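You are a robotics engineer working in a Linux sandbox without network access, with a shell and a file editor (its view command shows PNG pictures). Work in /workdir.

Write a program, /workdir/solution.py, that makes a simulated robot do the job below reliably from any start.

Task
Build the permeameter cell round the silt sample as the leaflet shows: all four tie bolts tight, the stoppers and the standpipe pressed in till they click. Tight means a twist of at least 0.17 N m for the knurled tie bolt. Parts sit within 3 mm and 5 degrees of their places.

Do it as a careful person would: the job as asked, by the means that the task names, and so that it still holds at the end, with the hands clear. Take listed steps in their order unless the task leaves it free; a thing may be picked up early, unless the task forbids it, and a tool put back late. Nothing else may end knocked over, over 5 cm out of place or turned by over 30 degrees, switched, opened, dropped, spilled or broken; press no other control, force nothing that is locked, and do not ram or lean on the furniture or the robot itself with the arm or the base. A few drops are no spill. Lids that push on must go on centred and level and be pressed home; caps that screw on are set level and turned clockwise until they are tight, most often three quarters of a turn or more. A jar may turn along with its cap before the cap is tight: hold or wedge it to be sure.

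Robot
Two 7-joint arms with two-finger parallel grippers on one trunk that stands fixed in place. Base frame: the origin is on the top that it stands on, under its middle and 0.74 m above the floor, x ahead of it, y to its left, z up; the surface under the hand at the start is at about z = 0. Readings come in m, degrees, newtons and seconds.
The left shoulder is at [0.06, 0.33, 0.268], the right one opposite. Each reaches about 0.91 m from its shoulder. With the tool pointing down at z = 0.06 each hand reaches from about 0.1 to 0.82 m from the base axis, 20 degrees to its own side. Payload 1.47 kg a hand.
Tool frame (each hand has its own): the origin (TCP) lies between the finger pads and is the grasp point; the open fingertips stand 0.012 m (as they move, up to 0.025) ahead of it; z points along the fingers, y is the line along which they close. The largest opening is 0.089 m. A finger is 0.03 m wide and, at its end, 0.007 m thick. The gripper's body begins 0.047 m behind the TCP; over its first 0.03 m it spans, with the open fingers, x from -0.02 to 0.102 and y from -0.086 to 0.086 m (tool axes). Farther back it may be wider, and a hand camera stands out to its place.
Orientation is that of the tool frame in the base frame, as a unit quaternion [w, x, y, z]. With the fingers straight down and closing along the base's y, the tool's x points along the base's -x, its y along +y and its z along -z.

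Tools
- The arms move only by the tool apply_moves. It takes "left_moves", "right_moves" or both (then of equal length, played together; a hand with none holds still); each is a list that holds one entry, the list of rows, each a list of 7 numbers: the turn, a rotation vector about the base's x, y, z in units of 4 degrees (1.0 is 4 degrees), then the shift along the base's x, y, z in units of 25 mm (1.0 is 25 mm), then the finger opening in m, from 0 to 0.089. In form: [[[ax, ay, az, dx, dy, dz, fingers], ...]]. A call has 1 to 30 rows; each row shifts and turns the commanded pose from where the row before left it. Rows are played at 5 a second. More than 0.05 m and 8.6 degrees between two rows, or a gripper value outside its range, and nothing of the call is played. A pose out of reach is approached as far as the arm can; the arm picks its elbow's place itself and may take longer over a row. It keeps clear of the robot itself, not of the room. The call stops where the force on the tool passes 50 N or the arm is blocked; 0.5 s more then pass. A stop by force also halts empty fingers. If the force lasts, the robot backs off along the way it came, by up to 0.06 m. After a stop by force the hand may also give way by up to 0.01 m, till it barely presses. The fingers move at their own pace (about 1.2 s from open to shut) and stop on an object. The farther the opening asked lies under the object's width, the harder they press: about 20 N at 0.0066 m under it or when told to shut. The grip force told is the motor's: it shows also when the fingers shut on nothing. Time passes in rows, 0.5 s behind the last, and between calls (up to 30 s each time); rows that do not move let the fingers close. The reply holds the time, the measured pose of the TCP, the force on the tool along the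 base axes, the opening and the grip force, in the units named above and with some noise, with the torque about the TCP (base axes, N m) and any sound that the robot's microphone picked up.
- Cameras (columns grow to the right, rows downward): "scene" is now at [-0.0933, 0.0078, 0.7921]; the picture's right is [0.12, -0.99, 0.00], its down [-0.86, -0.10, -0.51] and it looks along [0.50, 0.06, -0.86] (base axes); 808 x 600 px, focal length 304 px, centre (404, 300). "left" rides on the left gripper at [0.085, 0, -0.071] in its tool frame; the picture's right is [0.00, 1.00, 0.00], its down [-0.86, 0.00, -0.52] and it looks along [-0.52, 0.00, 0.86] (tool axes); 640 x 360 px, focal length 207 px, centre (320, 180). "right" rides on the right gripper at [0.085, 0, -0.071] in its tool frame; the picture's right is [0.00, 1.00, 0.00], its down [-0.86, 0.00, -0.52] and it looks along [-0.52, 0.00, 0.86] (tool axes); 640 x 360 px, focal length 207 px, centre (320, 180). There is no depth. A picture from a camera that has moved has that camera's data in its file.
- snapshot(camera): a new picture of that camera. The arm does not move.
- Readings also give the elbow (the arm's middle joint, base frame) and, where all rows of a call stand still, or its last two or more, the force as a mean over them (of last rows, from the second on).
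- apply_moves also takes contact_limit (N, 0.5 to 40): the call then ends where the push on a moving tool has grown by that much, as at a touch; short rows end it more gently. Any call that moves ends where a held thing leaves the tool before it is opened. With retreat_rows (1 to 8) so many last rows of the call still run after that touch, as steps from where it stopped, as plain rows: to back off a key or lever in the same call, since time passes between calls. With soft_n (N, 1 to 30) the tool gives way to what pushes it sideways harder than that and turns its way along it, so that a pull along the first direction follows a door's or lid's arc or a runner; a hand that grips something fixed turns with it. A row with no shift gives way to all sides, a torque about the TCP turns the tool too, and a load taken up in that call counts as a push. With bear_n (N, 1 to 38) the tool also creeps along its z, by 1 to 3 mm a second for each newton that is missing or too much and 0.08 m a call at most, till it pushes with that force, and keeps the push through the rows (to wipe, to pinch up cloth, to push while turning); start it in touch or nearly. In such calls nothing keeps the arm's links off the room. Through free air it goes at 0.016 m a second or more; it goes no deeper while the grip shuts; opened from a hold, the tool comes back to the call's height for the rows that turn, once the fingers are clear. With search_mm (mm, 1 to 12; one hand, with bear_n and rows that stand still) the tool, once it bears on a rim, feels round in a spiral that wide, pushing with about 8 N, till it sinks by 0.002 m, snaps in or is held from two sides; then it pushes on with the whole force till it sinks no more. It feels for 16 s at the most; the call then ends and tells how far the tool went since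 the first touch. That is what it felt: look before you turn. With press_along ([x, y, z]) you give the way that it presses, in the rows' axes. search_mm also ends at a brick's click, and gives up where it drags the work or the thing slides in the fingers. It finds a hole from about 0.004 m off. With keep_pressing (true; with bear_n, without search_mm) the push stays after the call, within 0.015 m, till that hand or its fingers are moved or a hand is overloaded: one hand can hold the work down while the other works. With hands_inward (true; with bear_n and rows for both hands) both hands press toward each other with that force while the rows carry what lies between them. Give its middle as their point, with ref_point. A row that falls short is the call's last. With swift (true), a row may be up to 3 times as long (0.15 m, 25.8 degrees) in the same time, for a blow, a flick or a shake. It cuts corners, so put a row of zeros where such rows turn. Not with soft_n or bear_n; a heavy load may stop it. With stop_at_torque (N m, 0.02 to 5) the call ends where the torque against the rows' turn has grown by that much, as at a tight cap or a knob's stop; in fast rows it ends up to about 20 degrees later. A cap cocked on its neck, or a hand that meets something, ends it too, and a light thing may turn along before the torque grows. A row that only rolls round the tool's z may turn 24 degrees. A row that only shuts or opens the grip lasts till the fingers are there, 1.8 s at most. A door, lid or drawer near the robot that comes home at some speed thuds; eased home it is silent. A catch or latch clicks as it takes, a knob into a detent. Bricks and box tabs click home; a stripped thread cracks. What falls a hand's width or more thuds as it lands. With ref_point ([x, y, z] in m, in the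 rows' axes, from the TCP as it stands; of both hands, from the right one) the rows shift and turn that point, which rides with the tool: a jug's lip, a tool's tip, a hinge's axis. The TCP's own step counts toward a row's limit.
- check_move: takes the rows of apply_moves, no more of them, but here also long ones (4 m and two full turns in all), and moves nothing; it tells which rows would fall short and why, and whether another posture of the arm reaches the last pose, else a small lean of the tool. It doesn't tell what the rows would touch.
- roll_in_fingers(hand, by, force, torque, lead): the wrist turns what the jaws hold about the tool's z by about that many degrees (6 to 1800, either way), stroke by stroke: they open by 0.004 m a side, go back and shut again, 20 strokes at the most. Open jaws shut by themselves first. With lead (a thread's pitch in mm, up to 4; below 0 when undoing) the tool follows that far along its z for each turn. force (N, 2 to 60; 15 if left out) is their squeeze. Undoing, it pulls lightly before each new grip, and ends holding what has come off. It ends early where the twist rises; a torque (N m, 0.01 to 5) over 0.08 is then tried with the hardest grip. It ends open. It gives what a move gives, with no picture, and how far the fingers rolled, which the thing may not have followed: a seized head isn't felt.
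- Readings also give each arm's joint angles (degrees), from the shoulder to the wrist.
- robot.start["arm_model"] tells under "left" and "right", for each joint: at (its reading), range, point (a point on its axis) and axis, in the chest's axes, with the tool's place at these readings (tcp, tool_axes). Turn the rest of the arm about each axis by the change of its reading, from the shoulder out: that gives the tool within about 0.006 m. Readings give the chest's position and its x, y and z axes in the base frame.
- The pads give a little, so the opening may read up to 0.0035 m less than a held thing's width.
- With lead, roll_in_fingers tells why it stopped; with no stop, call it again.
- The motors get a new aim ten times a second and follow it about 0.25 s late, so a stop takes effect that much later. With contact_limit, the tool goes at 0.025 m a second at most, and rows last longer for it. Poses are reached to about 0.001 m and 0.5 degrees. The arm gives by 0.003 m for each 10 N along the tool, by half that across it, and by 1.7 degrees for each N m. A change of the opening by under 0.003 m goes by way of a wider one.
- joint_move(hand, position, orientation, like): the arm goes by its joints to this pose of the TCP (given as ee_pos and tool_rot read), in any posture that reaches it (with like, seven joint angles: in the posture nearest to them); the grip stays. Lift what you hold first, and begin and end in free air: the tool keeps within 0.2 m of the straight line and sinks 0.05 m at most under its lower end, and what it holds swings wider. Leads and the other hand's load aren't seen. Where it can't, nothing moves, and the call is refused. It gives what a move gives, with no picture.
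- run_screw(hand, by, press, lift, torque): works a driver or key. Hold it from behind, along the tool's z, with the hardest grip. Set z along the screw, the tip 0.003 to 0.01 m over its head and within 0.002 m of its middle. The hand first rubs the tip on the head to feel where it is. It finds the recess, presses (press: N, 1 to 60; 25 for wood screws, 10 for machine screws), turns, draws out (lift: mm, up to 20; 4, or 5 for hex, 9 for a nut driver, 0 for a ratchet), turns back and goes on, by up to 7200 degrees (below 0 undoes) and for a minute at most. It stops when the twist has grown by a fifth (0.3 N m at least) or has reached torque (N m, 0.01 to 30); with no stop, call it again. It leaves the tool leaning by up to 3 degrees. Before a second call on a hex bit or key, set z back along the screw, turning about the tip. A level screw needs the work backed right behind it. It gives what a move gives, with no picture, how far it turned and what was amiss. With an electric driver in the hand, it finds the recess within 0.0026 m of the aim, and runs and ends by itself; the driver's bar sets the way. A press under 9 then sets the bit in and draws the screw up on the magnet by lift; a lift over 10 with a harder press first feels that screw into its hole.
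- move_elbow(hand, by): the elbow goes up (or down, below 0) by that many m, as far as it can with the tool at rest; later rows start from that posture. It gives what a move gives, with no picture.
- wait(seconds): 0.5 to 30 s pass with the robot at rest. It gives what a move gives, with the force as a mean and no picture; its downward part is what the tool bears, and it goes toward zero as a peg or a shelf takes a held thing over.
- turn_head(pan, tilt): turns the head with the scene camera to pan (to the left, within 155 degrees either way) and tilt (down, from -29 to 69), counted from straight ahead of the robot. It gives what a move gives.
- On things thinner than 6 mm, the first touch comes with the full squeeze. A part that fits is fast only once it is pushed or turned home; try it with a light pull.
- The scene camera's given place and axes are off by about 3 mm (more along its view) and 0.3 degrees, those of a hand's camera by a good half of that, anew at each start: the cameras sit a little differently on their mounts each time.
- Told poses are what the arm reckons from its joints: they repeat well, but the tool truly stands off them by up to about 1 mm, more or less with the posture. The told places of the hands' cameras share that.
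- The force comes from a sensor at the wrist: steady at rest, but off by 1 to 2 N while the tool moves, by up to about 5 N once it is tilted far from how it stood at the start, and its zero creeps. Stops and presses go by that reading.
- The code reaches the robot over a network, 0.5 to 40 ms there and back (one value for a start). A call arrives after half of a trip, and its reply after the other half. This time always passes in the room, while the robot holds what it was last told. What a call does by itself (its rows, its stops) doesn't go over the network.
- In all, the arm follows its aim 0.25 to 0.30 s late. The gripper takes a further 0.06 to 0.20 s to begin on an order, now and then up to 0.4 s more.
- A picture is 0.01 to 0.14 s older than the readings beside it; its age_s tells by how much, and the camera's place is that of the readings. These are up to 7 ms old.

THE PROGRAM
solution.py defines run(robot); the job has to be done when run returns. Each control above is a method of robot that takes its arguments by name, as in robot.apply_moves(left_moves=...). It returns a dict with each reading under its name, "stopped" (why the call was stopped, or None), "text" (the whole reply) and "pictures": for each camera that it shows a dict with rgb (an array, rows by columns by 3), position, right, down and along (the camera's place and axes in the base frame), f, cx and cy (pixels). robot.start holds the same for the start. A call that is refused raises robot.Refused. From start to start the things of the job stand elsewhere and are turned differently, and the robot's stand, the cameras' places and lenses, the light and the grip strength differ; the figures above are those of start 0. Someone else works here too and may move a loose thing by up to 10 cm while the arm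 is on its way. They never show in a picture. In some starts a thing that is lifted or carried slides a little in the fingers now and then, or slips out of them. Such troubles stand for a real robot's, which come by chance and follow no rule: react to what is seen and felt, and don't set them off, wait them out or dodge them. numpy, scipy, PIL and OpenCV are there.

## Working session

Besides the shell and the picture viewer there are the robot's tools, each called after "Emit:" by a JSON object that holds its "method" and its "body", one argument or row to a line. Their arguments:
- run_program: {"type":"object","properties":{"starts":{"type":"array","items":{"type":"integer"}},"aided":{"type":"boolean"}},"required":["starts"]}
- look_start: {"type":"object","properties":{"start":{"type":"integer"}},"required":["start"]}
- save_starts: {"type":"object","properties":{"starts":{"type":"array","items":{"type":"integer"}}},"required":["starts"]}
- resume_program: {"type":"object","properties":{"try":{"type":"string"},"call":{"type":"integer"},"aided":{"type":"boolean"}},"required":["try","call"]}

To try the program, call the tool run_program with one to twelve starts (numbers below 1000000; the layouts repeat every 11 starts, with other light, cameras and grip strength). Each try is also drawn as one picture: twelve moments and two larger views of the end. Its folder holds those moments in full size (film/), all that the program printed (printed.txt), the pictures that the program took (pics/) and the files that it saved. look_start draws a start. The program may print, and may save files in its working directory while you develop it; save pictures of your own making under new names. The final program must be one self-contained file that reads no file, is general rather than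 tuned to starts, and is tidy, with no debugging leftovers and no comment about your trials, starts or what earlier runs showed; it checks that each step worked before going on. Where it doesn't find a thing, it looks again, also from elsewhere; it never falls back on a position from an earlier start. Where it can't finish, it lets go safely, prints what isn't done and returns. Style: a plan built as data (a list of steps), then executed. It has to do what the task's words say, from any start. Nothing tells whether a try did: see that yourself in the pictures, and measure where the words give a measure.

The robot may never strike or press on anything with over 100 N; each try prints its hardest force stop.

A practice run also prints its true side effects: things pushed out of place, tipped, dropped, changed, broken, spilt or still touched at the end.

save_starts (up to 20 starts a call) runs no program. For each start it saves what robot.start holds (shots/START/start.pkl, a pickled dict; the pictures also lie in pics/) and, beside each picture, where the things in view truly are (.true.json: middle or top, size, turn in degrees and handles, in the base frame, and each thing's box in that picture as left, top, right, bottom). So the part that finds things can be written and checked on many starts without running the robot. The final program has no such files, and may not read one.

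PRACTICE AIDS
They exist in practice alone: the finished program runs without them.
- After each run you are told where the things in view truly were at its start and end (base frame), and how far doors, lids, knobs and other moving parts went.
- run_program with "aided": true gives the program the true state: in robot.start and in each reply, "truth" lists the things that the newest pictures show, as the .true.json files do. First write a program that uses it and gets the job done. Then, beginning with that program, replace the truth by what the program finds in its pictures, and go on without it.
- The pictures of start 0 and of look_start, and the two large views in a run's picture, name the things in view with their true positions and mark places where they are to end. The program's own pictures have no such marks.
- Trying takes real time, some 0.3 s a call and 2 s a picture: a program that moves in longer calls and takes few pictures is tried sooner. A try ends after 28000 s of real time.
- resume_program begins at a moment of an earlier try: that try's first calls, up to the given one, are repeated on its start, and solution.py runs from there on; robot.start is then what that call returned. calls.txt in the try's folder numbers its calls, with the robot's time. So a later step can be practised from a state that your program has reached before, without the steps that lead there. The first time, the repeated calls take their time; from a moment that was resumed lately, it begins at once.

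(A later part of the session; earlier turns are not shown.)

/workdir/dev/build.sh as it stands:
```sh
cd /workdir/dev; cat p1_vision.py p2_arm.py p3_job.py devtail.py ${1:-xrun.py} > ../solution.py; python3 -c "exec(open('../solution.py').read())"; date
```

```bash
cd /workdir/dev; sed -n 1,380p p3_job.py
```

```text
# ---------------------------------------------------------------- the bench

CLEARANCE = 15
TRAY_RIM, LOW_PARTS, TALL_PARTS = 18, 62, 160       # the heights of what may stand anywhere
EASIEST_FIRST = [HEAD, RING, STONE, STOPPER, BUSH, BOLT, PIPE, GASKET, SPRING, COLLAR]


@dataclass(eq=False)
class Thing:
    part: Part
    pose: np.ndarray
    sure: bool = True           # whether its height and lean are known
    failed: tuple = ()          # the yaws at which a hand did not get it
    step: "Step" = None         # the step that built it in

    @property
    def body(self):
        return self.part.body(self.pose)

    @property
    def is_stored(self):
        return abs(self.pose[2, 3] - self.part.stored_at) < 2.5 and tilt_of(self.pose) < 5


def bodies(things):
    return [s for thing in things for s in thing.body]


def nearest(values, value):
    return min(values, key=lambda v: abs(v - value))


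def row_yaw(things):
    """The direction of the line that some things stand on."""
    places = np.array([thing.pose[:2, 3] for thing in things])
    return bearing(np.linalg.svd(places - places.mean(0))[2][0])


class Bench:
    """What is known to stand on the bench."""

    def __init__(self, base):
        self.cell, self.loose, self.rack = [Thing(BASE, base)], [], []
        self.tray_yaw = None

    @property
    def base(self):
        return self.cell[0].pose

    def built(self, part):
        return next((thing for thing in self.cell if thing.part is part), None)

    def lying(self, part):
        return [thing for thing in self.loose if thing.part is part]

    def solids(self, without=None):
        """The bodies of all things but one; a bolt is left out with its rack."""
        things = [thing for thing in self.cell + self.loose if thing is not without]
        return bodies(things) + ([] if without and without.part is BOLT else self.rack)

    def shift_cell(self, thing, pose):
        """Takes a new pose of a thing of the cell, and of all that was built on it."""
        shift = pose @ inverse(thing.pose)
        for other in self.cell[self.cell.index(thing):]:
            other.pose = shift @ other.pose

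    def take_inventory(self, looks, wanted):
        """Finds the wanted parts in the trays, from groups of views, each with its middle."""
        self.loose = []
        for part in sorted(wanted, key=EASIEST_FIRST.index):
            known = self.solids(Thing(part, None))
            hits = [(*hit, views) for views, middle in looks
                    for hit in search(views, part, [part.stored_at], middle, 240, known, in_tray=True)]
            found = []
            for score, pose, views in sorted(hits, key=lambda hit: -hit[0]):
                if score > 0.68 and len(found) < wanted[part] and all(apart(pose, t.pose) > 1.5 * part.radius for t in found):
                    height = fit(views, part, pose, (5, 5, 5, 0, 0, 0), known).pose[2, 3]
                    found.append(Thing(part, pose, sure=abs(height - part.stored_at) < 4.5))
                    note("   found", part.name, round(score, 2), pose[:2, 3], round(height - part.stored_at, 1))
            self.loose += found
            self.infer_holders()

    def infer_holders(self):
        """Takes the bolts' rack and the direction of the gaskets' rest from the parts that they hold."""
        bolts, gaskets = ([thing for thing in self.lying(part) if thing.is_stored] for part in (BOLT, GASKET))
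        if len(bolts) >= max(2, len(self.rack)):
            self.rack = [Solid(pose_at(*bolt.pose[:2, 3], 0, row_yaw(bolts)), 0, 131, 27, 12) for bolt in bolts]
        if len(gaskets) == 2 and self.tray_yaw is None:
            self.tray_yaw = row_yaw(gaskets)

    def crowding(self, hand, opening, without=None):
        """A measure of how near a hand comes to things; zero where it is well clear."""
        shell = apply(pose_at(*hand), hand_shell(opening))
        return sum(max(0.0, 10 - s.gap(shell).min()) ** 2 for s in self.solids(without))

    def clear_heights(self, hands, points, floor):
        """For some places of a hand: how high it must be for points that ride with it to pass over all things."""
        riding = np.array([apply(pose_at(*hand[:2], 0, *hand[3:]), points) for hand in hands])
        under = np.full(riding.shape[:2], float(floor))
        for s in self.solids():
            near = s.gap(riding * [1, 1, 0] + [0, 0, s.top]) < CLEARANCE
            under[near] = np.maximum(under[near], s.top)
        return (under - riding[..., 2]).max(1) + CLEARANCE

    def way(self, start, goal, points, floor):
        """Places on a way that rises straight up, keeps just clear of all things, and comes straight down."""
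        count = int(np.ceil(max(np.hypot(*(goal - start)[:2]) / 30, (abs(goal - start)[3:]).sum() / 7.9, 1)))
        places = np.linspace(start, goal, 3 * count + 1)
        heights = maximum_filter1d(self.clear_heights(places, points, floor), 9, mode="nearest")
        heights[[0, -1]] = np.maximum(heights[[0, -1]], (start[2], goal[2]))
        places[:, 2] = np.minimum(np.maximum.accumulate(heights), np.maximum.accumulate(heights[::-1])[::-1])
        places[:, 2] = maximum_filter1d(places[:, 2], 3, mode="nearest")
        return [*places[::3], *[goal] * int(places[-1, 2] > goal[2])]


# ---------------------------------------------------------------- the job

SIDES = {"right": -1, "left": 1}
TRAY_MIDDLES = [(470, -280), (470, 280)]                # ahead of the robot, and to the left of the base
OTHER_MIDDLES = [(470, -110), (470, 110), (600, -280), (600, 280), (470, -430), (470, 430)]
ROUND_LOOKS = [(90, -40), (30, 65), (-85, 5)]           # places of the hand: ahead of a middle, and outward
PARKED = (480, 330, 330)
NUDGES = [(1.2, 0), (-1.2, 0), (0, 1.2), (0, -1.2), (2.4, 0), (-2.4, 0), (0, 2.4), (0, -2.4)]
THREAD_PITCH, STROKE, TORQUE = 1.0, 300, 0.24
TRIES = 5


@dataclass
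class Load:
    """A part in a hand."""
    arm: Arm
    thing: Thing
    taken: np.ndarray           # its pose in the hand when it was taken
    shown: float = 0.0          # how far below that the camera then showed it
    slid: float = 0.0           # how far it has slid down since

    @property
    def pose(self):
        return pose_at(z=-self.slid) @ self.taken

    @property
    def origin(self):
        return (self.arm.pose @ self.pose)[:3, 3]

    def is_held(self):
        return abs(self.arm.width - self.thing.part.width) < 2.5

    def slide_in(self, view):
        return slide_of(view, self.thing.part, self.arm.pose @ self.taken)

    def watch(self, view):
        slid = self.slide_in(view) - self.shown
        self.slid = slid if slid > 1.8 else 0.0
        note("slid", round(slid, 1))


class Job:
    def __init__(self, robot):
        self.robot, self.todo = robot, list(PLAN)
        self.arms = {side: Arm(robot, side) for side in SIDES}
        self.bench = self.active = self.load = self.lost_at = None

    # ---- getting about

    def use(self, side):
        """The arm of that side, with the other out of its way."""
        if self.active and self.active.side != side:
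            self.park(self.active)
        self.active = self.arms[side]
        return self.active

    def side_of(self, place):
        return "left" if place[1] > self.bench.base[1, 3] else "right"

    def park(self, arm):
        x, out, z = PARKED
        self.travel(arm, np.array([x, SIDES[arm.side] * out + self.bench.base[1, 3], z, arm.home_yaw, 0, 0]), floor=TALL_PARTS)

    def travel(self, arm, goal, opening=None, floor=LOW_PARTS):
        """Goes to the goal over all that is in the way; a load is carried low, so that it can't fall far."""
        points = np.vstack([hand_shell(arm.opening), hand_shell(opening or arm.opening)])
        if self.load:
            points, floor = np.vstack([points, *[s.underside() for s in self.load.thing.part.body(self.load.pose)]]), TRAY_RIM
        arm.move(*self.bench.way(arm.aim, goal, points, floor), opening=opening, still=2)

    def look_from(self, arm, hand, floor=LOW_PARTS):
        """A view from a place, or from as far over it as leaves the hand room."""
        while self.bench.crowding(hand, arm.opening):
            hand = shifted(hand, z=20)
        self.travel(arm, hand, floor=floor)
        return arm.view()

    def look_at(self, arm, point, distance, yaw):
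        place = point - apply(pose_at(yaw=yaw), CAMERA_AT + distance * CAMERA_ALONG)
        return self.look_from(arm, np.array([*place, yaw, 0, 0]))

    def look_round(self, middle):
        """Views of the bench round a place, from three sides."""
        arm = self.use(self.side_of(middle))
        places = [(np.clip(middle[0] + x, 370, 640), middle[1] + SIDES[arm.side] * out) for x, out in ROUND_LOOKS]
        return [self.look_from(arm, np.array([*place, 220, arm.home_yaw, 0, 0]), TALL_PARTS) for place in places]

    def best_yaw(self, arm, hand_at, opening, yaws, without=None):
        """Of some yaws of the hand, the one that leaves it most room and turns it least."""
        return min(yaws, key=lambda yaw: self.bench.crowding(hand_at(yaw), opening, without) + abs(yaw - arm.home_yaw - 5) / 100)

    @staticmethod
    def yaws(arm, along=None):
        """The yaws that a hand may work at; with along, only those that lay its x along that direction."""
        if along is None:
            return list(arm.home_yaw + np.arange(-90, 91, 7.5))
        turn = wrap(along - arm.home_yaw, 180)
        return [arm.home_yaw + t for t in (turn - 180, turn, turn + 180) if abs(t) < 125]

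    # ---- finding things

    def locate_base(self):
        """Finds the base roughly."""
        views = [View(picture) for picture in self.robot.start["pictures"].values()] if self.active is None else []
        for pan in (None, 0, 20, -20):
            if pan is not None:
                for arm in self.arms.values():
                    arm.move(np.array([*arm.aim[:2], PARKED[2], *arm.aim[3:]]),
                             np.array([*np.multiply(PARKED, (1, SIDES[arm.side], 1)), arm.home_yaw, 0, 0]))
                self.robot.turn_head(pan=pan, tilt=60)
                views = [View(self.robot.snapshot(camera=c)["pictures"][c]) for c in ("scene", *SIDES)]
            fits = [found for found in map(find_base, views) if found]
            if fits:
                return max(fits, key=lambda f: f.match).pose
        raise Trouble("the base does not show")

    def prepare(self, step):
        """Finds the base, and with its help how each hand's camera truly sits."""
        self.bench = Bench(self.locate_base())
        for arm in self.arms.values():
            self.park(arm)
        for side in SIDES:
            arm, views = self.use(side), []
            for distance, turn in ((300, 0), (220, 90), (220, -90)):
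                views.append(self.look_at(arm, apply(self.bench.base, (0, 0, 25)), distance, arm.home_yaw + turn))
                found = find_base(views[-1])
                self.bench.cell[0].pose = found.pose if found else self.bench.base
            arm.mount, self.bench.cell[0].pose = calibrate(views)
            note("calibrated", side, arm.mount, numbers_of(self.bench.base))

    def wanted(self):
        """How many parts of each kind are still to be fetched."""
        return Counter(step.part for step in self.todo if step.part and step is not self.bench.cell[-1].step)

    def lacks(self, part):
        return len(self.bench.lying(part)) < self.wanted()[part]

    def middles(self, places):
        return [np.array([x, self.bench.base[1, 3] + y]) for x, y in places]

    def survey(self, step=None):
        """Finds the parts that are still to be built in: in the trays, else anywhere."""
        middles = sorted(self.middles(TRAY_MIDDLES), key=lambda m: self.side_of(m) != self.active.side)
        looks = [(self.look_round(middle), middle) for middle in middles]
        self.bench.take_inventory(looks, self.wanted())
        for middle in [*middles, *self.middles(OTHER_MIDDLES)]:
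            missing = list(filter(self.lacks, self.wanted()))
            if missing:
                views = looks.pop(0)[0] if looks else self.look_round(middle)
                for part in missing:
                    self.look_for(part, views, middle)

    def look_for(self, part, views, middle):
        """Finds parts of a kind that lie out of their places, and makes sure of them from nearer by."""
        known = self.bench.solids(Thing(part, None))
        heights = {TRAY_FLOOR, part.stored_at} | {s.top for s in bodies(self.bench.cell) if s.half_y and s.half_y > 40}
        hits = search(views, part, heights, middle, 200, known)
        note("look for", part.name, middle, [(round(s, 2), p[:3, 3]) for s, p in hits[:3]])
        for score, pose in hits[:3]:
            thing = Thing(part, pose)
            if score > 0.35 and self.lacks(part) and self.pin_down(thing):
                self.bench.loose.append(thing)
                self.bench.infer_holders()

    def pin_down(self, thing):
        """Takes a thing's height and lean too, from three sides; returns whether it is there."""
        part, place, known = thing.part, thing.pose[:3, 3], self.bench.solids(thing)
        arm = self.use(self.side_of(place))
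        views = [self.look_at(arm, place + [0, 0, part.height], 175, arm.home_yaw + turn) for turn in (-75, 0, 75)]
        heights = np.arange(max(0.0, place[2] - 12), place[2] + 13, 4)
        hits = [hit for z in heights for hit in search(views, part, [z], place[:2], 18, known)[:1]]
        fits = [fit(views, part, pose, (3, 3, 3, 3 * (part is HEAD), *[6 * (part is GASKET)] * 2), known) for _, pose in hits]
        best = max(fits, key=lambda f: f.match, default=Fit(thing.pose, 0.0, 0.0))
        score = best.match * np.mean([view.shows_colour(part, best.pose, known) for view in views])
        note("pinned", part.name, numbers_of(best.pose), round(best.match, 2), round(score, 2), round(best.seen, 2))
        level = min((0, TRAY_FLOOR, part.stored_at), key=lambda z: abs(z - best.pose[2, 3]) - 1.5 * (z == part.stored_at))
        if abs(level - best.pose[2, 3]) < 3 and tilt_of(best.pose) < 3:
            best.pose = pose_at(*best.pose[:2, 3], level, yaw_of(best.pose))
        thing.pose, thing.sure = best.pose, True
        return score > 0.45 and best.seen > 0.4

    def find(self, part):
        """Looks for a part that was lost: near where it last was, then everywhere."""
        if self.lost_at is not None and self.lacks(part):
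            middle, self.lost_at = self.lost_at, None
            self.look_for(part, self.look_round(middle), middle)
            if self.lacks(part):
                self.survey()
        elif not self.bench.lying(part):
            self.survey()
        if not self.bench.lying(part):
            raise Trouble(f"no {part.name} is to be seen")

    def watch_cell(self, arm, view):
        """Takes the pose of the top plate of the cell from a view; where it is gone, looks for it."""
        plate = self.bench.built(HEAD) or self.bench.cell[0]
        held = self.load.thing.part.body(arm.pose @ self.load.pose)
        blocks = held + bodies(self.bench.cell[self.bench.cell.index(plate) + 1:])
        found = fit([view], plate.part, plate.pose, (2, 2, 0.05, 1 if plate.part is HEAD else 0.4, 0, 0), blocks, (4.0, 3.0, 2.0, 1.5))
        note("cell", plate.part.name, numbers_of(found.pose)[:4], numbers_of(inverse(plate.pose) @ found.pose)[:4], round(found.match, 2), round(found.seen, 2))
        if found.match > 0.55:
            return self.bench.shift_cell(plate, pose_at(*found.pose[:2, 3], plate.pose[2, 3], yaw_of(found.pose)))
        for turn in (0, 70, -70):
            view = self.look_at(arm, apply(plate.pose, (0, 0, 25)), 260 - self.load.pose[2, 3], arm.home_yaw + turn)
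            fits = find_head(view, plate.pose[2, 3]) if plate.part is HEAD else [find_base(view)]
            if fits and fits[0] and fits[0].match > 0.5:
                self.bench.shift_cell(plate, facing(fits[0].pose, plate.pose))
                break
        raise Trouble(f"the {plate.part.name} is not where it was")

    # ---- taking things

    def grasp_for(self, thing, near=None):
        """Where a hand takes a thing, and how crowded it is there; with near, at about that yaw."""
        part, arm = thing.part, self.arms[self.side_of(thing.pose[:, 3])]
        opening, (*place, _, lean_x, lean_y) = part.width + part.room, numbers_of(thing.pose)
        tips = part.tips if thing.is_stored else max(part.tips, 0.6)

        def hand_at(yaw):
            x, y, z = apply(pose_at(*place, yaw, lean_x, lean_y), (0, part.aside, 0))
            return np.array([x, y, z + tips + tips_ahead(part.width), yaw, 0, 0])

        yaws = self.yaws(arm, {HEAD: yaw_of(thing.pose), GASKET: self.bench.tray_yaw if thing.is_stored else None}.get(part))
        yaws = [yaw for yaw in yaws if all(abs(yaw - failed) > 40 for failed in thing.failed)] or yaws
        hand = hand_at(self.best_yaw(arm, hand_at, opening, yaws, thing) if near is None else nearest(yaws, near))
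        return hand, self.bench.crowding(hand, opening, thing)

    def approach(self, thing):
        """Brings a hand over a thing, and takes its place anew from there; returns whether it is still there."""
        part, known = thing.part, self.bench.solids(thing)
        for _ in range(2):
            if not thing.sure and not self.pin_down(thing):
                break
            arm = self.use(self.side_of(thing.pose[:, 3]))
            self.travel(arm, shifted(self.grasp_for(thing)[0], z=55), part.width + part.room)
            if tilt_of(thing.pose) > 3:
                return True
            views = [arm.view()]
            hits = search(views, part, [thing.pose[2, 3]], thing.pose[:2, 3], 14, known) + [evidence(views, part, thing.pose, known)]
            score, pose = max(hits, key=lambda hit: hit[0])
            note("close look", part.name, round(score, 2), numbers_of(pose)[:4], round(apart(pose, thing.pose), 1), self.grasp_for(thing))
            thing.sure = score > 0.35 and apart(pose, thing.pose) < 4
            if thing.sure:
                thing.pose = pose
                return True
        return False

    def reach_round(self, arm, hand, width):
        """Feels down to the place for a grip; returns how far short of it the fingers have to shut."""
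        if arm.feel(arm.aim[2] - hand[2], 4):
            arm.move(shifted(arm.aim, z=tips_ahead(width) - tips_ahead(arm.opening) + 0.5))
        return arm.aim[2] - hand[2]

    def fetch(self, part):
        """Takes up a part of that kind."""
        self.find(part)
        thing = min(self.bench.lying(part), key=lambda t: (len(t.failed), round(self.grasp_for(t)[1] / 20), apart(t.pose, self.bench.base)))
        place = thing.pose[:2, 3]
        if not self.approach(thing):
            self.bench.loose.remove(thing)
            self.lost_at = place
            raise Trouble(f"the {part.name} is not where it was")
        arm = self.active
```

```bash
cd /workdir/dev; sed -n 381,742p p3_job.py
```

```text
        grasp = self.grasp_for(thing, arm.aim[3])[0]
        free = thing.pose[2, 3] + part.height + tips_ahead(part.width) - grasp[2]       # the length in the fingers
        thing.sure, thing.failed = False, (*thing.failed, grasp[3])
        arm.align(shifted(grasp, z=min(free + 8, 55)), (0, 0, 0))
        if self.reach_round(arm, grasp, part.width) > min(6, free - 2):
            raise Trouble(f"the fingers met something on their way round the {part.name}")
        arm.set_opening(part.width - part.squeeze)
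        numbers = numbers_of(thing.pose)
        numbers[3] = self.bench.tray_yaw if part is RING and self.bench.tray_yaw is not None else arm.aim[3]
        x, _, z, yaw, _, lean = numbers_of(inverse(arm.pose) @ pose_at(*numbers))
        load = Load(arm, thing, pose_at(x, -part.aside, z, yaw, 0, lean))       # the fingers centre it and set it straight
        if not load.is_held():
            arm.set_opening(part.width + part.room)
            raise Trouble(f"the fingers did not get the {part.name}")
        self.load = load
        self.bench.loose.remove(thing)
        load.shown = load.slide_in(arm.view())
        note("taken", numbers_of(load.taken), arm.width, "shown", round(load.shown, 1))
        arm.move(shifted(arm.aim, z=25), pace=10)

    # ---- placing things

    def seat_of(self, step):
        """The pose that a step's part is to end in."""
        plate = self.bench.built(step.on).pose
        return pose_at(*apply(plate, (*step.seat[:2], 0))[:2], step.seat[2], yaw_of(plate))

    def hand_for(self, step, yaw):
        """Where the hand stands when its load is on the seat."""
        load = self.load
        seat = pose_at(*self.seat_of(step)[:3, 3], yaw + yaw_of(load.pose))
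        return numbers_of(seat @ inverse(load.pose), yaw)

    def check_load(self):
        if not self.load.is_held():
            raise Trouble(f"the {self.load.thing.part.name} slipped out of the fingers")

    def bring(self, step):
        """Fetches the step's part and lines it up over its seat."""
        if self.load is None:
            self.fetch(step.part)
        load, arm, part = self.load, self.load.arm, step.part

        def yaws():
            return self.yaws(arm, yaw_of(self.seat_of(step)) - yaw_of(load.pose) if part in (HEAD, RING) else None)

        yaw = self.best_yaw(arm, lambda y: self.hand_for(step, y), part.width + part.room, yaws())
        self.travel(arm, shifted(self.hand_for(step, yaw), z=step.entry))
        self.check_load()
        view = arm.view()
        load.watch(view)
        self.watch_cell(arm, view)
        arm.align(shifted(self.hand_for(step, nearest(yaws(), yaw)), z=step.entry - 6), load.pose[:3, 3])
        note("lined up", self.load.origin - self.seat_of(step)[:3, 3])
        return arm

    def lower(self, step, limit, proud, beyond):
        """Feels the load down to its seat, and round about where it stays more than proud over it.

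        Returns whether it is surely down: one that has slid in the fingers only seems to stay up.
        """
        load, arm, stops = self.load, self.load.arm, []
        middle = pose_at(*arm.aim)

        def sink(nudge):
            if stops:
                above = shifted(arm.aim, z=3)
                arm.move(above, np.array([*apply(middle, (*nudge, 0))[:2], *above[2:]]))
            arm.feel(load.origin[2] - step.seat[2] + beyond, limit)
            self.check_load()
            if not stops and load.origin[2] - step.seat[2] > proud:
                load.watch(arm.view())
            note("lowered", bool(arm.reply["stopped"]), round(load.origin[2] - step.seat[2], 1), arm.reading("force"))
            return load.origin[2] - step.seat[2]

        for nudge in [(0, 0), *NUDGES]:
            over = sink(nudge)
            if over < proud:
                return over + load.slid < proud
            stops.append((over + 0.8 * any(nudge), nudge))
        if sink(min(stops)[1]) > proud + 8:
            raise Trouble(f"the {step.part.name} does not go down to its seat")
        return False

    def let_go(self, step):
        """Opens the fingers, and counts the part to the cell."""
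        self.load.arm.set_opening(step.part.width + step.part.room)
        self.load = None
        self.bench.cell.append(Thing(step.part, self.seat_of(step), step=step))

    def is_placed(self, step):
        return self.bench.cell[-1].step is step

    def looks_seated(self, thing):
        """Rises from a part that was set down, and looks whether it sits right."""
        arm, part = self.active, thing.part
        clear = thing.pose[2, 3] + max(part.tips + 45, part.height + 10) + tips_ahead(part.width)
        arm.move(shifted(arm.aim, z=max(0.0, clear - arm.aim[2])), pace=15, still=2)
        found = fit([arm.view()], part, thing.pose, (3, 3, 0.05, 3 * (part is HEAD), 0, 0))
        note("placed", part.name, numbers_of(inverse(thing.pose) @ found.pose)[:4], round(found.match, 2), round(found.seen, 2))
        off, turn = apart(found.pose, thing.pose), wrap(yaw_of(found.pose) - yaw_of(thing.pose))
        if part is HEAD and found.match > 0.6:
            thing.pose = pose_at(*found.pose[:2, 3], thing.pose[2, 3], yaw_of(found.pose))
        return found.match > 0.45 and off < 2.5 and abs(turn) < 3

    def over_top(self, thing):
        """Brings the fingertips over a thing's top; returns the hand's height at which they should meet it."""
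        arm, part = self.active, thing.part
        hand = np.array([*thing.pose[:2, 3], thing.pose[2, 3] + part.height + tips_ahead(part.feeler), arm.aim[3], 0, 0])
        arm.move(shifted(arm.aim, z=max(0.0, hand[2] + 14 - arm.aim[2])), shifted(hand, z=14), opening=part.feeler, still=3)
        return hand[2]

    def probe(self, thing, beyond=2.5):
        """Feels for a thing's top; returns how far over its place that is, or None if nothing is met."""
        arm, height = self.active, self.over_top(thing)
        met = arm.feel(14 + beyond, 2.5)
        over = arm.pose[2, 3] - height
        arm.move(shifted(arm.aim, z=12))
        note("probed", thing.part.name, met, round(over, 1))
        return over if met else None

    def centre(self, step):
        """Pushes a part toward the middle of its seat, with the fingers on either side of it."""
        arm, part, seat = self.active, step.part, self.seat_of(step)
        width = part.width if part is HEAD else 2 * part.radius

        def hand_at(yaw):
            return np.array([*seat[:2, 3], seat[2, 3] + part.tips + tips_ahead(width), yaw, 0, 0])

        yaws = self.yaws(arm, yaw_of(seat)) if part is HEAD else [y for y in self.yaws(arm) if 65 < abs(y - arm.aim[3]) < 115]
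        hand = hand_at(self.best_yaw(arm, hand_at, width + 12, yaws, self.bench.cell[-1]))
        self.travel(arm, shifted(hand, z=part.height - part.tips + 14), width + 12)
        if self.reach_round(arm, hand, width) < 6:
            hand, across = arm.aim, apply(pose_at(yaw=hand[3]), (0, 0.8, 0))
            arm.set_opening(width + 0.5)
            arm.move(shifted(hand, *across), shifted(hand, *-across), hand)
            arm.set_opening(width + 12)

    def settle(self, step, felt_down):
        """Makes sure that the part last set down is on its seat, and helps it there."""
        thing = self.bench.cell[-1]
        for helped in range(5):
            looks_right = self.looks_seated(thing)
            if looks_right and felt_down:
                return
            over = self.probe(thing, 0.0 if thing.part is BUSH and looks_right else 2.5)    # spare the loose head plate
            if over is None and not looks_right:
                self.bench.cell.pop()
                self.lost_at = thing.pose[:2, 3]
                raise Trouble(f"the {thing.part.name} is not on its seat")
            if (over or 0) < 1.8 and (looks_right or helped > 1):
                return
            self.centre(step)
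            felt_down = False
        raise Trouble(f"the {thing.part.name} does not settle on its seat")

    # ---- the kinds of step

    def set_down(self, step, sure=True, **feeling):
        felt_down = False
        if not self.is_placed(step):
            self.bring(step)
            felt_down = self.lower(step, **feeling)
            self.let_go(step)
        self.settle(step, sure and felt_down)

    def stack(self, step):
        """Sets a part down on the one before."""
        self.set_down(step, limit=3, proud=2.8, beyond=3)

    def drop_round(self, step):
        """Lets a gasket down over a stone, till the inner finger rests on that, and drops it round it."""
        self.set_down(step, sure=False, limit=3, proud=17, beyond=0)

    def set_in(self, step):
        """Sets a bush in its hole, without pushing on the loose head plate."""
        self.set_down(step, limit=2, proud=2.2, beyond=-0.3)

    def insert(self, step):
        """Passes a bolt through its bush into its socket."""
        self.bring(step)
        self.lower(step, limit=2.5, proud=12, beyond=3)
        self.let_go(step)

    def plug(self, step):
        """Presses a part into its port till it clicks."""
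        if not self.is_placed(step):
            arm = self.bring(step)
            arm.clicked = False
            self.lower(step, limit=3, proud=8, beyond=0)
            for force, options in ((7, {}), (11, {"search_mm": 3})):
                if not arm.clicked:
                    arm.bear(force, **options)
                    note("pressed", force, arm.clicked, self.load.origin - self.seat_of(step)[:3, 3], arm.reading("force"))
            if not arm.clicked and self.load.origin[2] - step.seat[2] > 4:
                raise Trouble(f"the {step.part.name} does not enter its port")
            self.let_go(step)
        arm, thing = self.active, self.bench.cell[-1]
        if not arm.clicked:
            self.over_top(thing)
            arm.feel(17, 3)
            arm.bear(22)
        if not self.looks_seated(thing) or not arm.clicked:
            over = self.probe(thing)
            if over is None:
                self.bench.cell.pop()
                self.lost_at = thing.pose[:2, 3]
            if over is None or over > 1.5:
                arm.clicked = False
                raise Trouble(f"the {step.part.name} is not home")

    # ---- the bolts

    def bolt_at(self, corner):
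        return next(thing for thing in self.bench.cell if thing.part is BOLT and thing.step.seat[:2] == corner)

    def grip_on(self, bolt):
        """The place of the hand that holds a bolt's knob."""
        return np.array([*bolt.pose[:2, 3], bolt.pose[2, 3] + BOLT.tips + tips_ahead(BOLT.width)])

    def reach_knob(self, bolt):
        """Brings the open fingers round a bolt's knob."""
        arm, grip = self.active, self.grip_on(bolt)
        if np.linalg.norm(grip - arm.aim[:3]) > 5:
            hand = np.array([*grip, arm.mid_wrist + np.clip(arm.wrist_angle, -100, 100), 0, 0])
            arm.move(shifted(arm.aim, z=max(0.0, grip[2] + 28 - arm.aim[2])), shifted(hand, z=28), opening=BOLT.width + BOLT.room)
            if arm.feel(28, 5):
                raise Trouble("the fingers met something on their way round a knob")
        return arm

    def run_down(self, step):
        """Spins a bolt down to the step's height with long strokes, and feels that it has got there."""
        bolt = self.bolt_at(step.seat[:2])
        arm, way = self.reach_knob(bolt), bolt.pose[2, 3] - step.seat[2]
        strokes = int(np.ceil(way / THREAD_PITCH * 360 / STROKE - 0.1))
        for _ in range(strokes):
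            turn, grip = way / THREAD_PITCH * 360 / strokes, self.grip_on(bolt)
            start = np.array([*grip, arm.mid_wrist + turn / 2, 0, 0])
            rows = arm.rows_to(np.array([*grip, arm.aim[3], 0, 0])) + arm.rows_to(start)
            rows += arm.rows_at_rest(1, BOLT.width - BOLT.squeeze) + arm.rows_to(start - [0, 0, way / strokes, turn, 0, 0])
            stopped = arm.play(rows + arm.rows_at_rest(1, BOLT.width + 7))
            arm.take_stock(0.5)
            if stopped:
                arm.set_opening(BOLT.width + BOLT.room)
                raise Trouble(f"the stroke was stopped ({stopped})")
            bolt.pose = pose_at(z=-way / strokes) @ bolt.pose
        if way > 2:
            over = self.probe(bolt)
            if over is None:
                raise Trouble("the knob is not to be felt")
            bolt.pose = pose_at(z=over) @ bolt.pose
            if over > 1.5:
                raise Trouble("the bolt did not go down as it was turned")

    def tighten(self, step):
        """Goes round the bolts crosswise, a little at a time, till each is tight and the others stay so."""
        tight = 0
        for corner in islice(cycle(CORNERS), 24):
            bolt = self.bolt_at(corner)
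            arm = self.reach_knob(bolt)
            arm.reply = self.robot.roll_in_fingers(hand=arm.side, by=240, lead=THREAD_PITCH, torque=TORQUE)
            arm.take_stock()
            arm.opening, rolled = arm.width, arm.reply["fingers rolled"]
            bolt.pose = pose_at(z=-THREAD_PITCH * rolled / 360) @ bolt.pose
            note("tightened", corner, rolled, arm.reply["stopped"], round(bolt.pose[2, 3], 1))
            tight = 0 if "torque" not in str(arm.reply["stopped"]) else tight + 1 if rolled < 35 else 1
            if tight == len(CORNERS):
                self.bench.built(HEAD).pose[2, 3] = step.seat[2]
                return
        raise Trouble("the bolts do not come tight")

    # ---- when things go wrong

    def recover(self):
        """Takes stock of what the working hand holds, and lifts it clear."""
        arm = self.active
        if arm:
            arm.take_stock()
            if self.load and not self.load.is_held():
                arm.set_opening(self.load.thing.part.width + self.load.thing.part.room)
                self.load, self.lost_at = None, self.load.origin[:2]
            arm.play(arm.rows_to(shifted(arm.aim, z=20), 10))
            arm.take_stock()

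    def put_back(self):
        """Puts what is held back where it was taken from."""
        arm, part = self.load.arm, self.load.thing.part
        yaw = self.load.thing.failed[-1]
        home = pose_at(*self.load.thing.pose[:3, 3], yaw + yaw_of(self.load.pose))
        self.travel(arm, shifted(numbers_of(home @ inverse(self.load.pose), yaw), z=part.height))
        arm.feel(part.height + 2, 3)
        arm.set_opening(part.width + part.room)
        self.load = None

    def attempt(self, words, action, *arguments):
        """Tries an action, and again where it fails; returns whether it worked."""
        for _ in range(TRIES):
            try:
                note("STEP", words)
                action(self, *arguments)
                return True
            except (Trouble, self.robot.Refused) as trouble:
                print(f"{words}: {trouble}")
                note("TROUBLE", trouble)
                self.recover()
        return False

    def withdraw(self):
        """Puts back what is held, and gets the working hand clear."""
        if self.load:
            self.put_back()
        if self.active:
            self.park(self.active)

    def carry_out(self):
        while self.todo and self.attempt(self.todo[0].words, self.todo[0].action, self.todo[0]):
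            self.todo.pop(0)
        self.attempt("withdraw", Job.withdraw)
        print("Not done: " + ", ".join(step.words for step in self.todo) if self.todo else "The cell is built.")


# ---------------------------------------------------------------- the plan

@dataclass(frozen=True, eq=False)
class Step:
    words: str
    action: Callable
    part: Part = None           # the part that the step builds in
    on: Part = BASE             # the plate in whose axes its seat is given
    seat: tuple = (0, 0, 0)     # x and y in those axes, and the height over the bench
    entry: float = 20           # how far over the seat the part arrives


def at_corners(words, action, height, **more):
    return [Step(f"{words} {k}", action, on=HEAD, seat=(*corner, height), **more) for k, corner in enumerate(CORNERS, 1)]


PLAN = [
    Step("find the base", Job.prepare),
    Step("find the parts", Job.survey),
    Step("lay the lower stone", Job.stack, STONE, seat=(0, 0, 21)),
    Step("put on the lower gasket", Job.drop_round, GASKET, seat=(0, 0, 25), entry=25),
    Step("stand the sample ring", Job.stack, RING, seat=(0, 0, 30)),
    Step("lay the upper stone", Job.stack, STONE, seat=(0, 0, 82)),
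    Step("put on the upper gasket", Job.drop_round, GASKET, seat=(0, 0, 86), entry=25),
    Step("stand the spring", Job.stack, SPRING, seat=(0, 0, 95), entry=16),
    Step("put on the collar", Job.stack, COLLAR, seat=(0, 0, 91), entry=54),
    Step("put on the head plate", Job.stack, HEAD, seat=(0, 0, 130.8)),
    *at_corners("set in bush", Job.set_in, 140.5, part=BUSH),
    *chain(*zip(at_corners("put in bolt", Job.insert, 30.8, part=BOLT, entry=139),
                at_corners("start bolt", Job.run_down, 26.7))),
    *at_corners("snug bolt", Job.run_down, 25.9),
    *at_corners("draw down bolt", Job.run_down, 25.1),
    Step("tighten the bolts", Job.tighten, seat=(0, 0, 129.9)),
    Step("press in stopper 1", Job.plug, STOPPER, HEAD, (-PORT_PITCH, 0, 158), entry=23),
    Step("press in stopper 2", Job.plug, STOPPER, HEAD, (PORT_PITCH, 0, 158), entry=23),
    Step("press in the standpipe", Job.plug, PIPE, HEAD, (0, 0, 158), entry=38),
]


def run(robot):
    Job(robot).carry_out()
```

```bash
cd /workdir; sh dev/build.sh; ls runs | tail -12; for r in runs/020_*; do echo == $r; grep -E '# (half|J )' $r/trace.txt | cut -c1-200; done
```

```text
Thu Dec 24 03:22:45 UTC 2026
019_start35
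019_start36
019_start37
019_start38
020_start30
020_start33
020_start35
020_start36
020_start38
020_start39
020_start40
020_start42
== runs/020_start30
   # J there 89.3 [40.3 28.3 12.8 84.2 -6.6 68.2 53.8] [193.  202.  502.1] [-0.32  0.04 -0.18 -0.14 -0.   -0.1 ]
   # half 130
   # J stroke 91.9 [ 49.4  27.8   0.7  84.2  -0.3  68.  126.3] [178.9 190.9 503. ] [ 0.23  0.51 -0.29  0.05 -0.06  0.08]
   # J stroke 99.6 [  20.5   33.3   39.8   83.7  -21.7   70.7 -117.6] [230.2 229.9 491. ] [ 0.2   0.06  0.49 -0.18 -0.3   0.  ]
   # J stroke 106.9 [ 50.4  28.1  -0.6  83.7   0.4  68.6 117.1] [177.8 188.  501.9] [ 0.06 -0.14 -0.19 -0.04  0.2   0.25]
   # J stroke 114.2 [  20.7   33.3   39.6   83.6  -21.6   70.8 -116.9] [230.2 230.2 491. ] [-0.2  -0.03  0.31  0.09 -0.2  -0.  ]
   # J mid 117.7 [ 34.7  29.   19.9  84.  -10.   68.7  -7. ] [202.1 210.  499.8] [ 0.18  0.16  0.12 -0.05 -0.17  0.11]
   # J elbow up 118.5 [ 34.7  29.1  20.   84.  -10.   68.7  -7.2] [202.1 210.  499.8] [ 0.28  0.46 -0.08 -0.21 -0.17  0.11]
   # J after 119.3 [ 34.8  29.   20.   83.4 -10.   69.4  -7.2] [202.1 210.  499.8] [ 0.06 -0.48 -0.36  0.   -0.11  0.07]
== runs/020_start33
   # J there 90.6 [49.3 32.8 -1.8 76.4  1.1 70.7 47.4] [194.  177.1 486.2] [ 0.09  0.68 -0.06  0.   -0.1  -0.  ]
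   # half 90
   # J stroke 92.4 [54.  33.1 -8.5 76.3  5.  70.8 87.9] [186.1 169.9 485. ] [ 0.29  0.11  0.14 -0.02 -0.19 -0.07]
   # J stroke 97.5 [ 32.3  34.6  22.5  76.3 -13.2  71.4 -80. ] [224.  203.1 482.1] [ 0.24  0.19 -0.21 -0.01 -0.28 -0.11]
   # J stroke 102.5 [52.9 33.1 -7.  76.1  4.3 70.9 80.7] [188.  171.1 484.9] [ 0.08 -0.13  0.05  0.29 -0.13  0.07]
   # J stroke 107.5 [ 32.1  34.6  22.8  76.2 -13.2  71.6 -80.6] [223.9 202.9 482. ] [-0.31 -0.08 -0.15 -0.07 -0.26  0.11]
   # J mid 110.2 [42.9 33.2  7.2 76.  -3.9 71.1 -5. ] [204.8 186.  484.9] [ 0.29  0.43  0.03  0.15 -0.04  0.14]
   # J elbow up 111.1 [42.9 33.1  7.2 76.1 -3.9 71.  -5.2] [205.1 187.  485. ] [ 0.09  0.43  0.03 -0.11 -0.14  0.19]
   # J after 111.8 [42.9 32.9  7.2 75.6 -3.9 71.7 -5.2] [203.9 187.  486.1] [-0.06  0.    0.24  0.   -0.18  0.16]
== runs/020_start35
   # J there 86.7 [39.4 32.5  7.3 77.  -4.2 70.9 47.1] [211.  197.1 487. ] [ 0.06  0.37 -0.24  0.07  0.2   0.2 ]
   # half 130
   # J stroke 89.4 [ 49.1  32.3  -6.3  77.2   3.5  70.7 125.8] [196.  182.2 488. ] [ 0.1   0.16  0.04  0.1   0.14 -0.01]
   # J stroke 96.9 [  19.5   36.9   36.4   76.9  -21.9   73.1 -116.1] [247.1 230.9 477. ] [ 0.18  0.46 -0.16  0.08  0.   -0.  ]
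   # J stroke 99.7 [ 48.   32.3  -4.8  77.2   3.   70.7 116.6] [197.8 183.9 487.9] [ 0.29 -0.08  0.26  0.23 -0.12  0.16]
   # J stroke 106.9 [  19.3   36.7   36.5   77.2  -21.7   72.8 -116.4] [246.7 231.  478.1] [-0.13  0.19  0.22  0.05 -0.3  -0.02]
   # J mid 110.5 [32.9 33.2 16.5 77.  -9.4 71.2 -6.8] [221.9 207.  486. ] [-0.02 -0.37 -0.05  0.05  0.05  0.09]
   # J elbow up 111.3 [32.8 33.2 16.5 77.  -9.4 71.2 -6.9] [222.  207.9 485.9] [ 0.08 -0.17 -0.25 -0.2   0.05  0.09]
   # J after 112.1 [32.9 33.  16.6 76.5 -9.3 71.9 -7. ] [221.1 208.  486.1] [ 0.    0.    0.3   0.   -0.11  0.01]
== runs/020_start36
   # J there 88.0 [ 15.6   8.3  21.4 112.3  -3.5  60.2  38.5] [142.1 286.9 551. ] [-0.11  0.38  0.06  0.    0.1   0.1 ]
   # half 150
   # J stroke 91.3 [ 22.6   7.7  13.7 112.6  -1.9  59.8 148.8] [137.9 284.  552. ] [-0.07  0.41  0.04  0.06 -0.22  0.03]
   # J stroke 100.1 [   4.4    8.8   33.   112.7   -5.5   59.8 -147.6] [146.  295.1 550.9] [-0.04  0.3  -0.16 -0.12 -0.21 -0.09]
   # J stroke 108.8 [ 24.2   7.6  12.1 112.7  -1.8  59.6 147.3] [137.1 283.1 552. ] [ 0.04  0.12  0.08 -0.04 -0.12 -0.17]
   # J stroke 117.5 [   0.9    9.2   36.7  112.6   -6.3   60.  -146.5] [147.9 297.1 550.2] [-0.04  0.01  0.17  0.11 -0.11 -0.09]
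   # J mid 121.9 [ 12.2   8.5  24.8 112.3  -4.   60.2  -1.4] [143.9 289.  550.9] [ 0.04 -0.11 -0.02  0.15  0.03  0.09]
   # J elbow up 122.8 [ 12.2   8.4  24.8 112.3  -4.   60.2  -1.6] [142.9 289.1 551.1] [-0.06 -0.01  0.08  0.   -0.07  0.13]
   # J after 123.5 [ 12.1   8.   24.9 111.9  -3.8  61.   -1.8] [142.  290.1 551. ] [-0.24  0.    0.24  0.   -0.04  0.08]
== runs/020_start38
   # J there 88.3 [ 38.9   1.  -11.9 120.7   0.4  58.4  26.8] [110.9 303.  560.1] [-0.36  0.01  0.06  0.   -0.2  -0.  ]
   # half 110
   # J stroke 91.0 [ 38.    0.8 -10.9 120.8   0.2  58.1 110.4] [110.  303.9 559.9] [ 0.02  0.31  0.22  0.09 -0.16 -0.28]
   # J stroke 97.2 [  32.6    0.8   -5.5  120.9    0.    58.1 -110.2] [110.  303.9 559.9] [-0.11  0.3  -0.05 -0.03 -0.06 -0.13]
   # J stroke 103.3 [ 31.3   1.   -4.2 120.5   0.   58.5 110. ] [111.  302.9 560.1] [-0.    0.12 -0.15 -0.01  0.08  0.07]
   # J stroke 109.5 [  26.9    0.9    0.1  120.7   -0.2   58.3 -110.3] [111.  304.  560.1] [ 0.06  0.37  0.03 -0.35  0.17 -0.15]
   # J mid 112.8 [ 26.8   0.9   0.5 120.6  -0.3  58.3   0.6] [111.  304.  560.1] [ 0.03 -0.44  0.26  0.04  0.17 -0.14]
   # J elbow up 113.6 [ 26.8   0.9   0.4 120.6  -0.3  58.3   0.4] [111.  304.  560.1] [ 0.13 -0.34  0.06 -0.09  0.06 -0.12]
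   # J after 114.3 [ 26.7   0.6   0.5 120.2  -0.3  59.1   0.4] [108.9 305.  560.9] [-0.06  0.06  0.    0.    0.01 -0.17]
== runs/020_start39
   # J there 89.0 [  4.2  17.9  38.1 103.1 -12.5  63.   46.8] [186.9 288.  533.9] [ 0.07  0.2  -0.06  0.07  0.   -0.2 ]
   # half 150
   # J stroke 92.1 [ 17.3  15.8  23.  103.1  -7.   62.5 146.3] [174.1 273.  537. ] [ 0.58  0.48 -0.1   0.14  0.08 -0.06]
   # J stroke 100.7 [ -19.3   32.5   70.1  101.7  -32.9   69.5 -132.9] [239.  340.  504.9] [-0.25  0.05  0.06 -0.15  0.09 -0.11]
   # J stroke 109.2 [ 17.   15.7  23.4 103.4  -6.9  62.2 132.8] [174.2 273.  536.9] [-0.21 -0.03 -0.02  0.1  -0.07 -0.07]
   # J stroke 117.4 [ -19.    31.8   69.2  101.9  -31.9   68.9 -133.8] [237.  339.1 507.1] [ 0.35  0.4  -0.07 -0.26 -0.01 -0.1 ]
   # J mid 121.4 [ -1.1  19.9  44.4 102.6 -15.1  63.9 -10.7] [195.1 296.  530.9] [ 0.27 -0.06 -0.16  0.11  0.01  0.23]
   # J elbow up 122.4 [ 10.4  16.9  30.8 102.9  -9.4  62.9 -14.8] [180.9 280.  534.8] [-0.03 -0.16 -0.16 -0.14 -0.14  0.18]
   # J after 123.2 [ 10.4  16.6  30.9 102.4  -9.2  63.7 -14.9] [180.1 281.1 536. ] [-0.12  0.18  0.12  0.    0.05  0.15]
== runs/020_start40
   # J there 89.6 [31.4 18.3 20.  99.3 -6.7 63.6 53.4] [168.9 241.9 531. ] [-0.04  0.25  0.18  0.    0.    0.1 ]
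   # half 90
   # J stroke 91.2 [35.4 17.7 15.3 99.6 -4.9 63.2 88.8] [163.9 238.9 532. ] [-0.2   0.15  0.17 -0.08 -0.22  0.03]
   # J stroke 96.3 [ 15.5  21.2  38.8  99.5 -14.6  64.2 -83.4] [190.  260.1 525.8] [-0.06  0.09 -0.26  0.1  -0.13 -0.26]
   # J stroke 101.3 [35.8 17.8 14.8 99.5 -4.8 63.3 83.3] [164.1 239.  532. ] [ 0.2  -0.25  0.44 -0.   -0.22  0.04]
   # J stroke 106.3 [ 16.4  20.9  37.6  99.5 -14.1  64.1 -83.8] [188.  258.9 527. ] [ 0.06  0.15 -0.27 -0.06 -0.06 -0.13]
   # J mid 109.0 [26.6 19.  25.5 99.2 -8.9 63.8 -3.4] [175.1 246.9 529.9] [ 0.22 -0.09 -0.1   0.1  -0.09  0.05]
   # J elbow up 109.9 [26.6 19.  25.5 99.3 -8.9 63.8 -3.4] [175.1 246.9 529.9] [ 0.22  0.01  0.3   0.1  -0.09  0.05]
   # J after 110.6 [26.5 18.7 25.6 98.9 -8.7 64.4 -3.6] [174.2 247.9 530.1] [-0.3   0.12 -0.42 -0.09 -0.05  0.03]
== runs/020_start42
   # J there 88.5 [33.9 19.  19.7 98.4 -7.1 64.1 55.7] [168.1 236.1 529.1] [-0.04 -0.05 -0.06  0.    0.3   0.1 ]
   # half 130
   # J stroke 91.1 [ 42.1  18.1  10.   98.8  -3.5  63.5 128. ] [157.9 229.  529.9] [ 0.27  0.27 -0.22  0.26  0.02  0.14]
   # J stroke 98.8 [  12.4   23.7   45.4   98.4  -18.2   65.4 -120.7] [200.3 261.  521.1] [ 0.28  0.04  0.29 -0.08 -0.2   0.01]
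   # J stroke 106.4 [ 42.3  18.1   9.8  98.7  -3.1  63.5 119.8] [158.  229.1 530. ] [ 0.17  0.08  0.05 -0.13 -0.11  0.17]
   # J stroke 113.9 [  13.6   23.3   43.9   98.4  -17.5   65.2 -120.6] [198.  258.9 522. ] [ 0.22  0.05  0.09 -0.19 -0.2   0.01]
   # J mid 117.7 [28.7 19.5 25.6 98.7 -9.1 63.9 -5.1] [174.1 242.1 528.1] [-0.11  0.15 -0.3   0.02 -0.03  0.14]
   # J elbow up 118.5 [28.7 19.5 25.6 98.7 -9.2 63.9 -5.3] [174.1 242.1 528.1] [-0.01  0.05 -0.2   0.02 -0.03  0.14]
   # J after 119.3 [28.6 19.2 25.7 98.2 -9.  64.6 -5.4] [172.9 243.  529.1] [-0.18 -0.06  0.24  0.   -0.07 -0.  ]
```

```bash
cd /workdir/dev; cat t_post.py; python3 t_post.py ../runs/019_start30 left 1 2>&1 | tail -5; ls ../runs/019_start30; grep -n "STEP\|TROUBLE" ../runs/019_start30/trace.txt | sed -n 12,40p | cut -c1-150
```

```text
import pickle,sys,numpy as np
np.set_printoptions(precision=0,suppress=True,linewidth=200)
run,side,every=sys.argv[1],sys.argv[2],int(sys.argv[3])
D=pickle.load(open(f'../runs/{run}/log.pkl','rb')); k=0
lo,hi=(int(sys.argv[4]),int(sys.argv[5])) if len(sys.argv)>4 else (0,9999)
print('start',D['start'][side+'_joint angles'],D['start'][side+'_elbow'])
for n,name,kw,r in D['log']:
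    if name=='apply_moves' and side+'_moves' in kw and len(kw[side+'_moves'][0])>7 and lo<=n<=hi:
        k+=1
        if k%every==0 or r['stopped'] and 'force' not in r['stopped']: print(n,1000*np.array(r[side+'_ee_pos']),np.array(r[side+'_joint angles']),'elbow',1000*np.array(r[side+'_elbow']),(r['stopped'] or '')[25:75])
311 [385. 159. 238.] [-81.  44. 123. 133. -37.  77. -34.] elbow [132. 503. 499.] nd): the arm was blocked (forearm on something out
313 [384. 162. 257.] [-87.  40. 128. 132. -32.  77. -36.] elbow [110. 490. 514.] nd): the arm was blocked (forearm on something out
315 [379. 178. 269.] [-92.  41. 131. 132. -31.  80. -25.] elbow [ 95. 498. 511.] nd): the arm was blocked (forearm on something out
317 [378. 182. 287.] [-95.  40. 135. 130. -28.  81. -25.] elbow [ 83. 491. 517.] nd): the arm was blocked (forearm on something out
319 [480. 247. 330.] [-107.   18.  127.  110.  -14.   81.   24.] elbow [ 83. 398. 557.] 
calls.txt
film
film.png
log.pkl
pics
printed.txt
solution.py
trace.txt
300:   # STEP set in bush 2
323:   # STEP set in bush 3
381:   # STEP set in bush 4
405:   # STEP put in bolt 1
425:   # STEP start bolt 1
435:   # STEP put in bolt 2
455:   # STEP start bolt 2
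465:   # STEP put in bolt 3
467:   # TROUBLE the left hand did not arrive (stopped in row 21 (left hand): the arm was blocked (forearm on something outside); the commanded pose i
469:   # STEP put in bolt 3
471:   # TROUBLE the left hand did not arrive (stopped in row 4 (left hand): the arm was blocked (forearm on something outside); the commanded pose is
473:   # STEP put in bolt 3
475:   # TROUBLE the left hand did not arrive (stopped in row 4 (left hand): the arm was blocked (forearm on something outside); the commanded pose is
477:   # STEP put in bolt 3
479:   # TROUBLE the left hand did not arrive (stopped in row 6 (left hand): the arm was blocked (forearm on something outside); the commanded pose is
481:   # STEP put in bolt 3
483:   # TROUBLE the left hand did not arrive (stopped in row 4 (left hand): the arm was blocked (forearm on something outside); the commanded pose is
485:   # STEP withdraw
```

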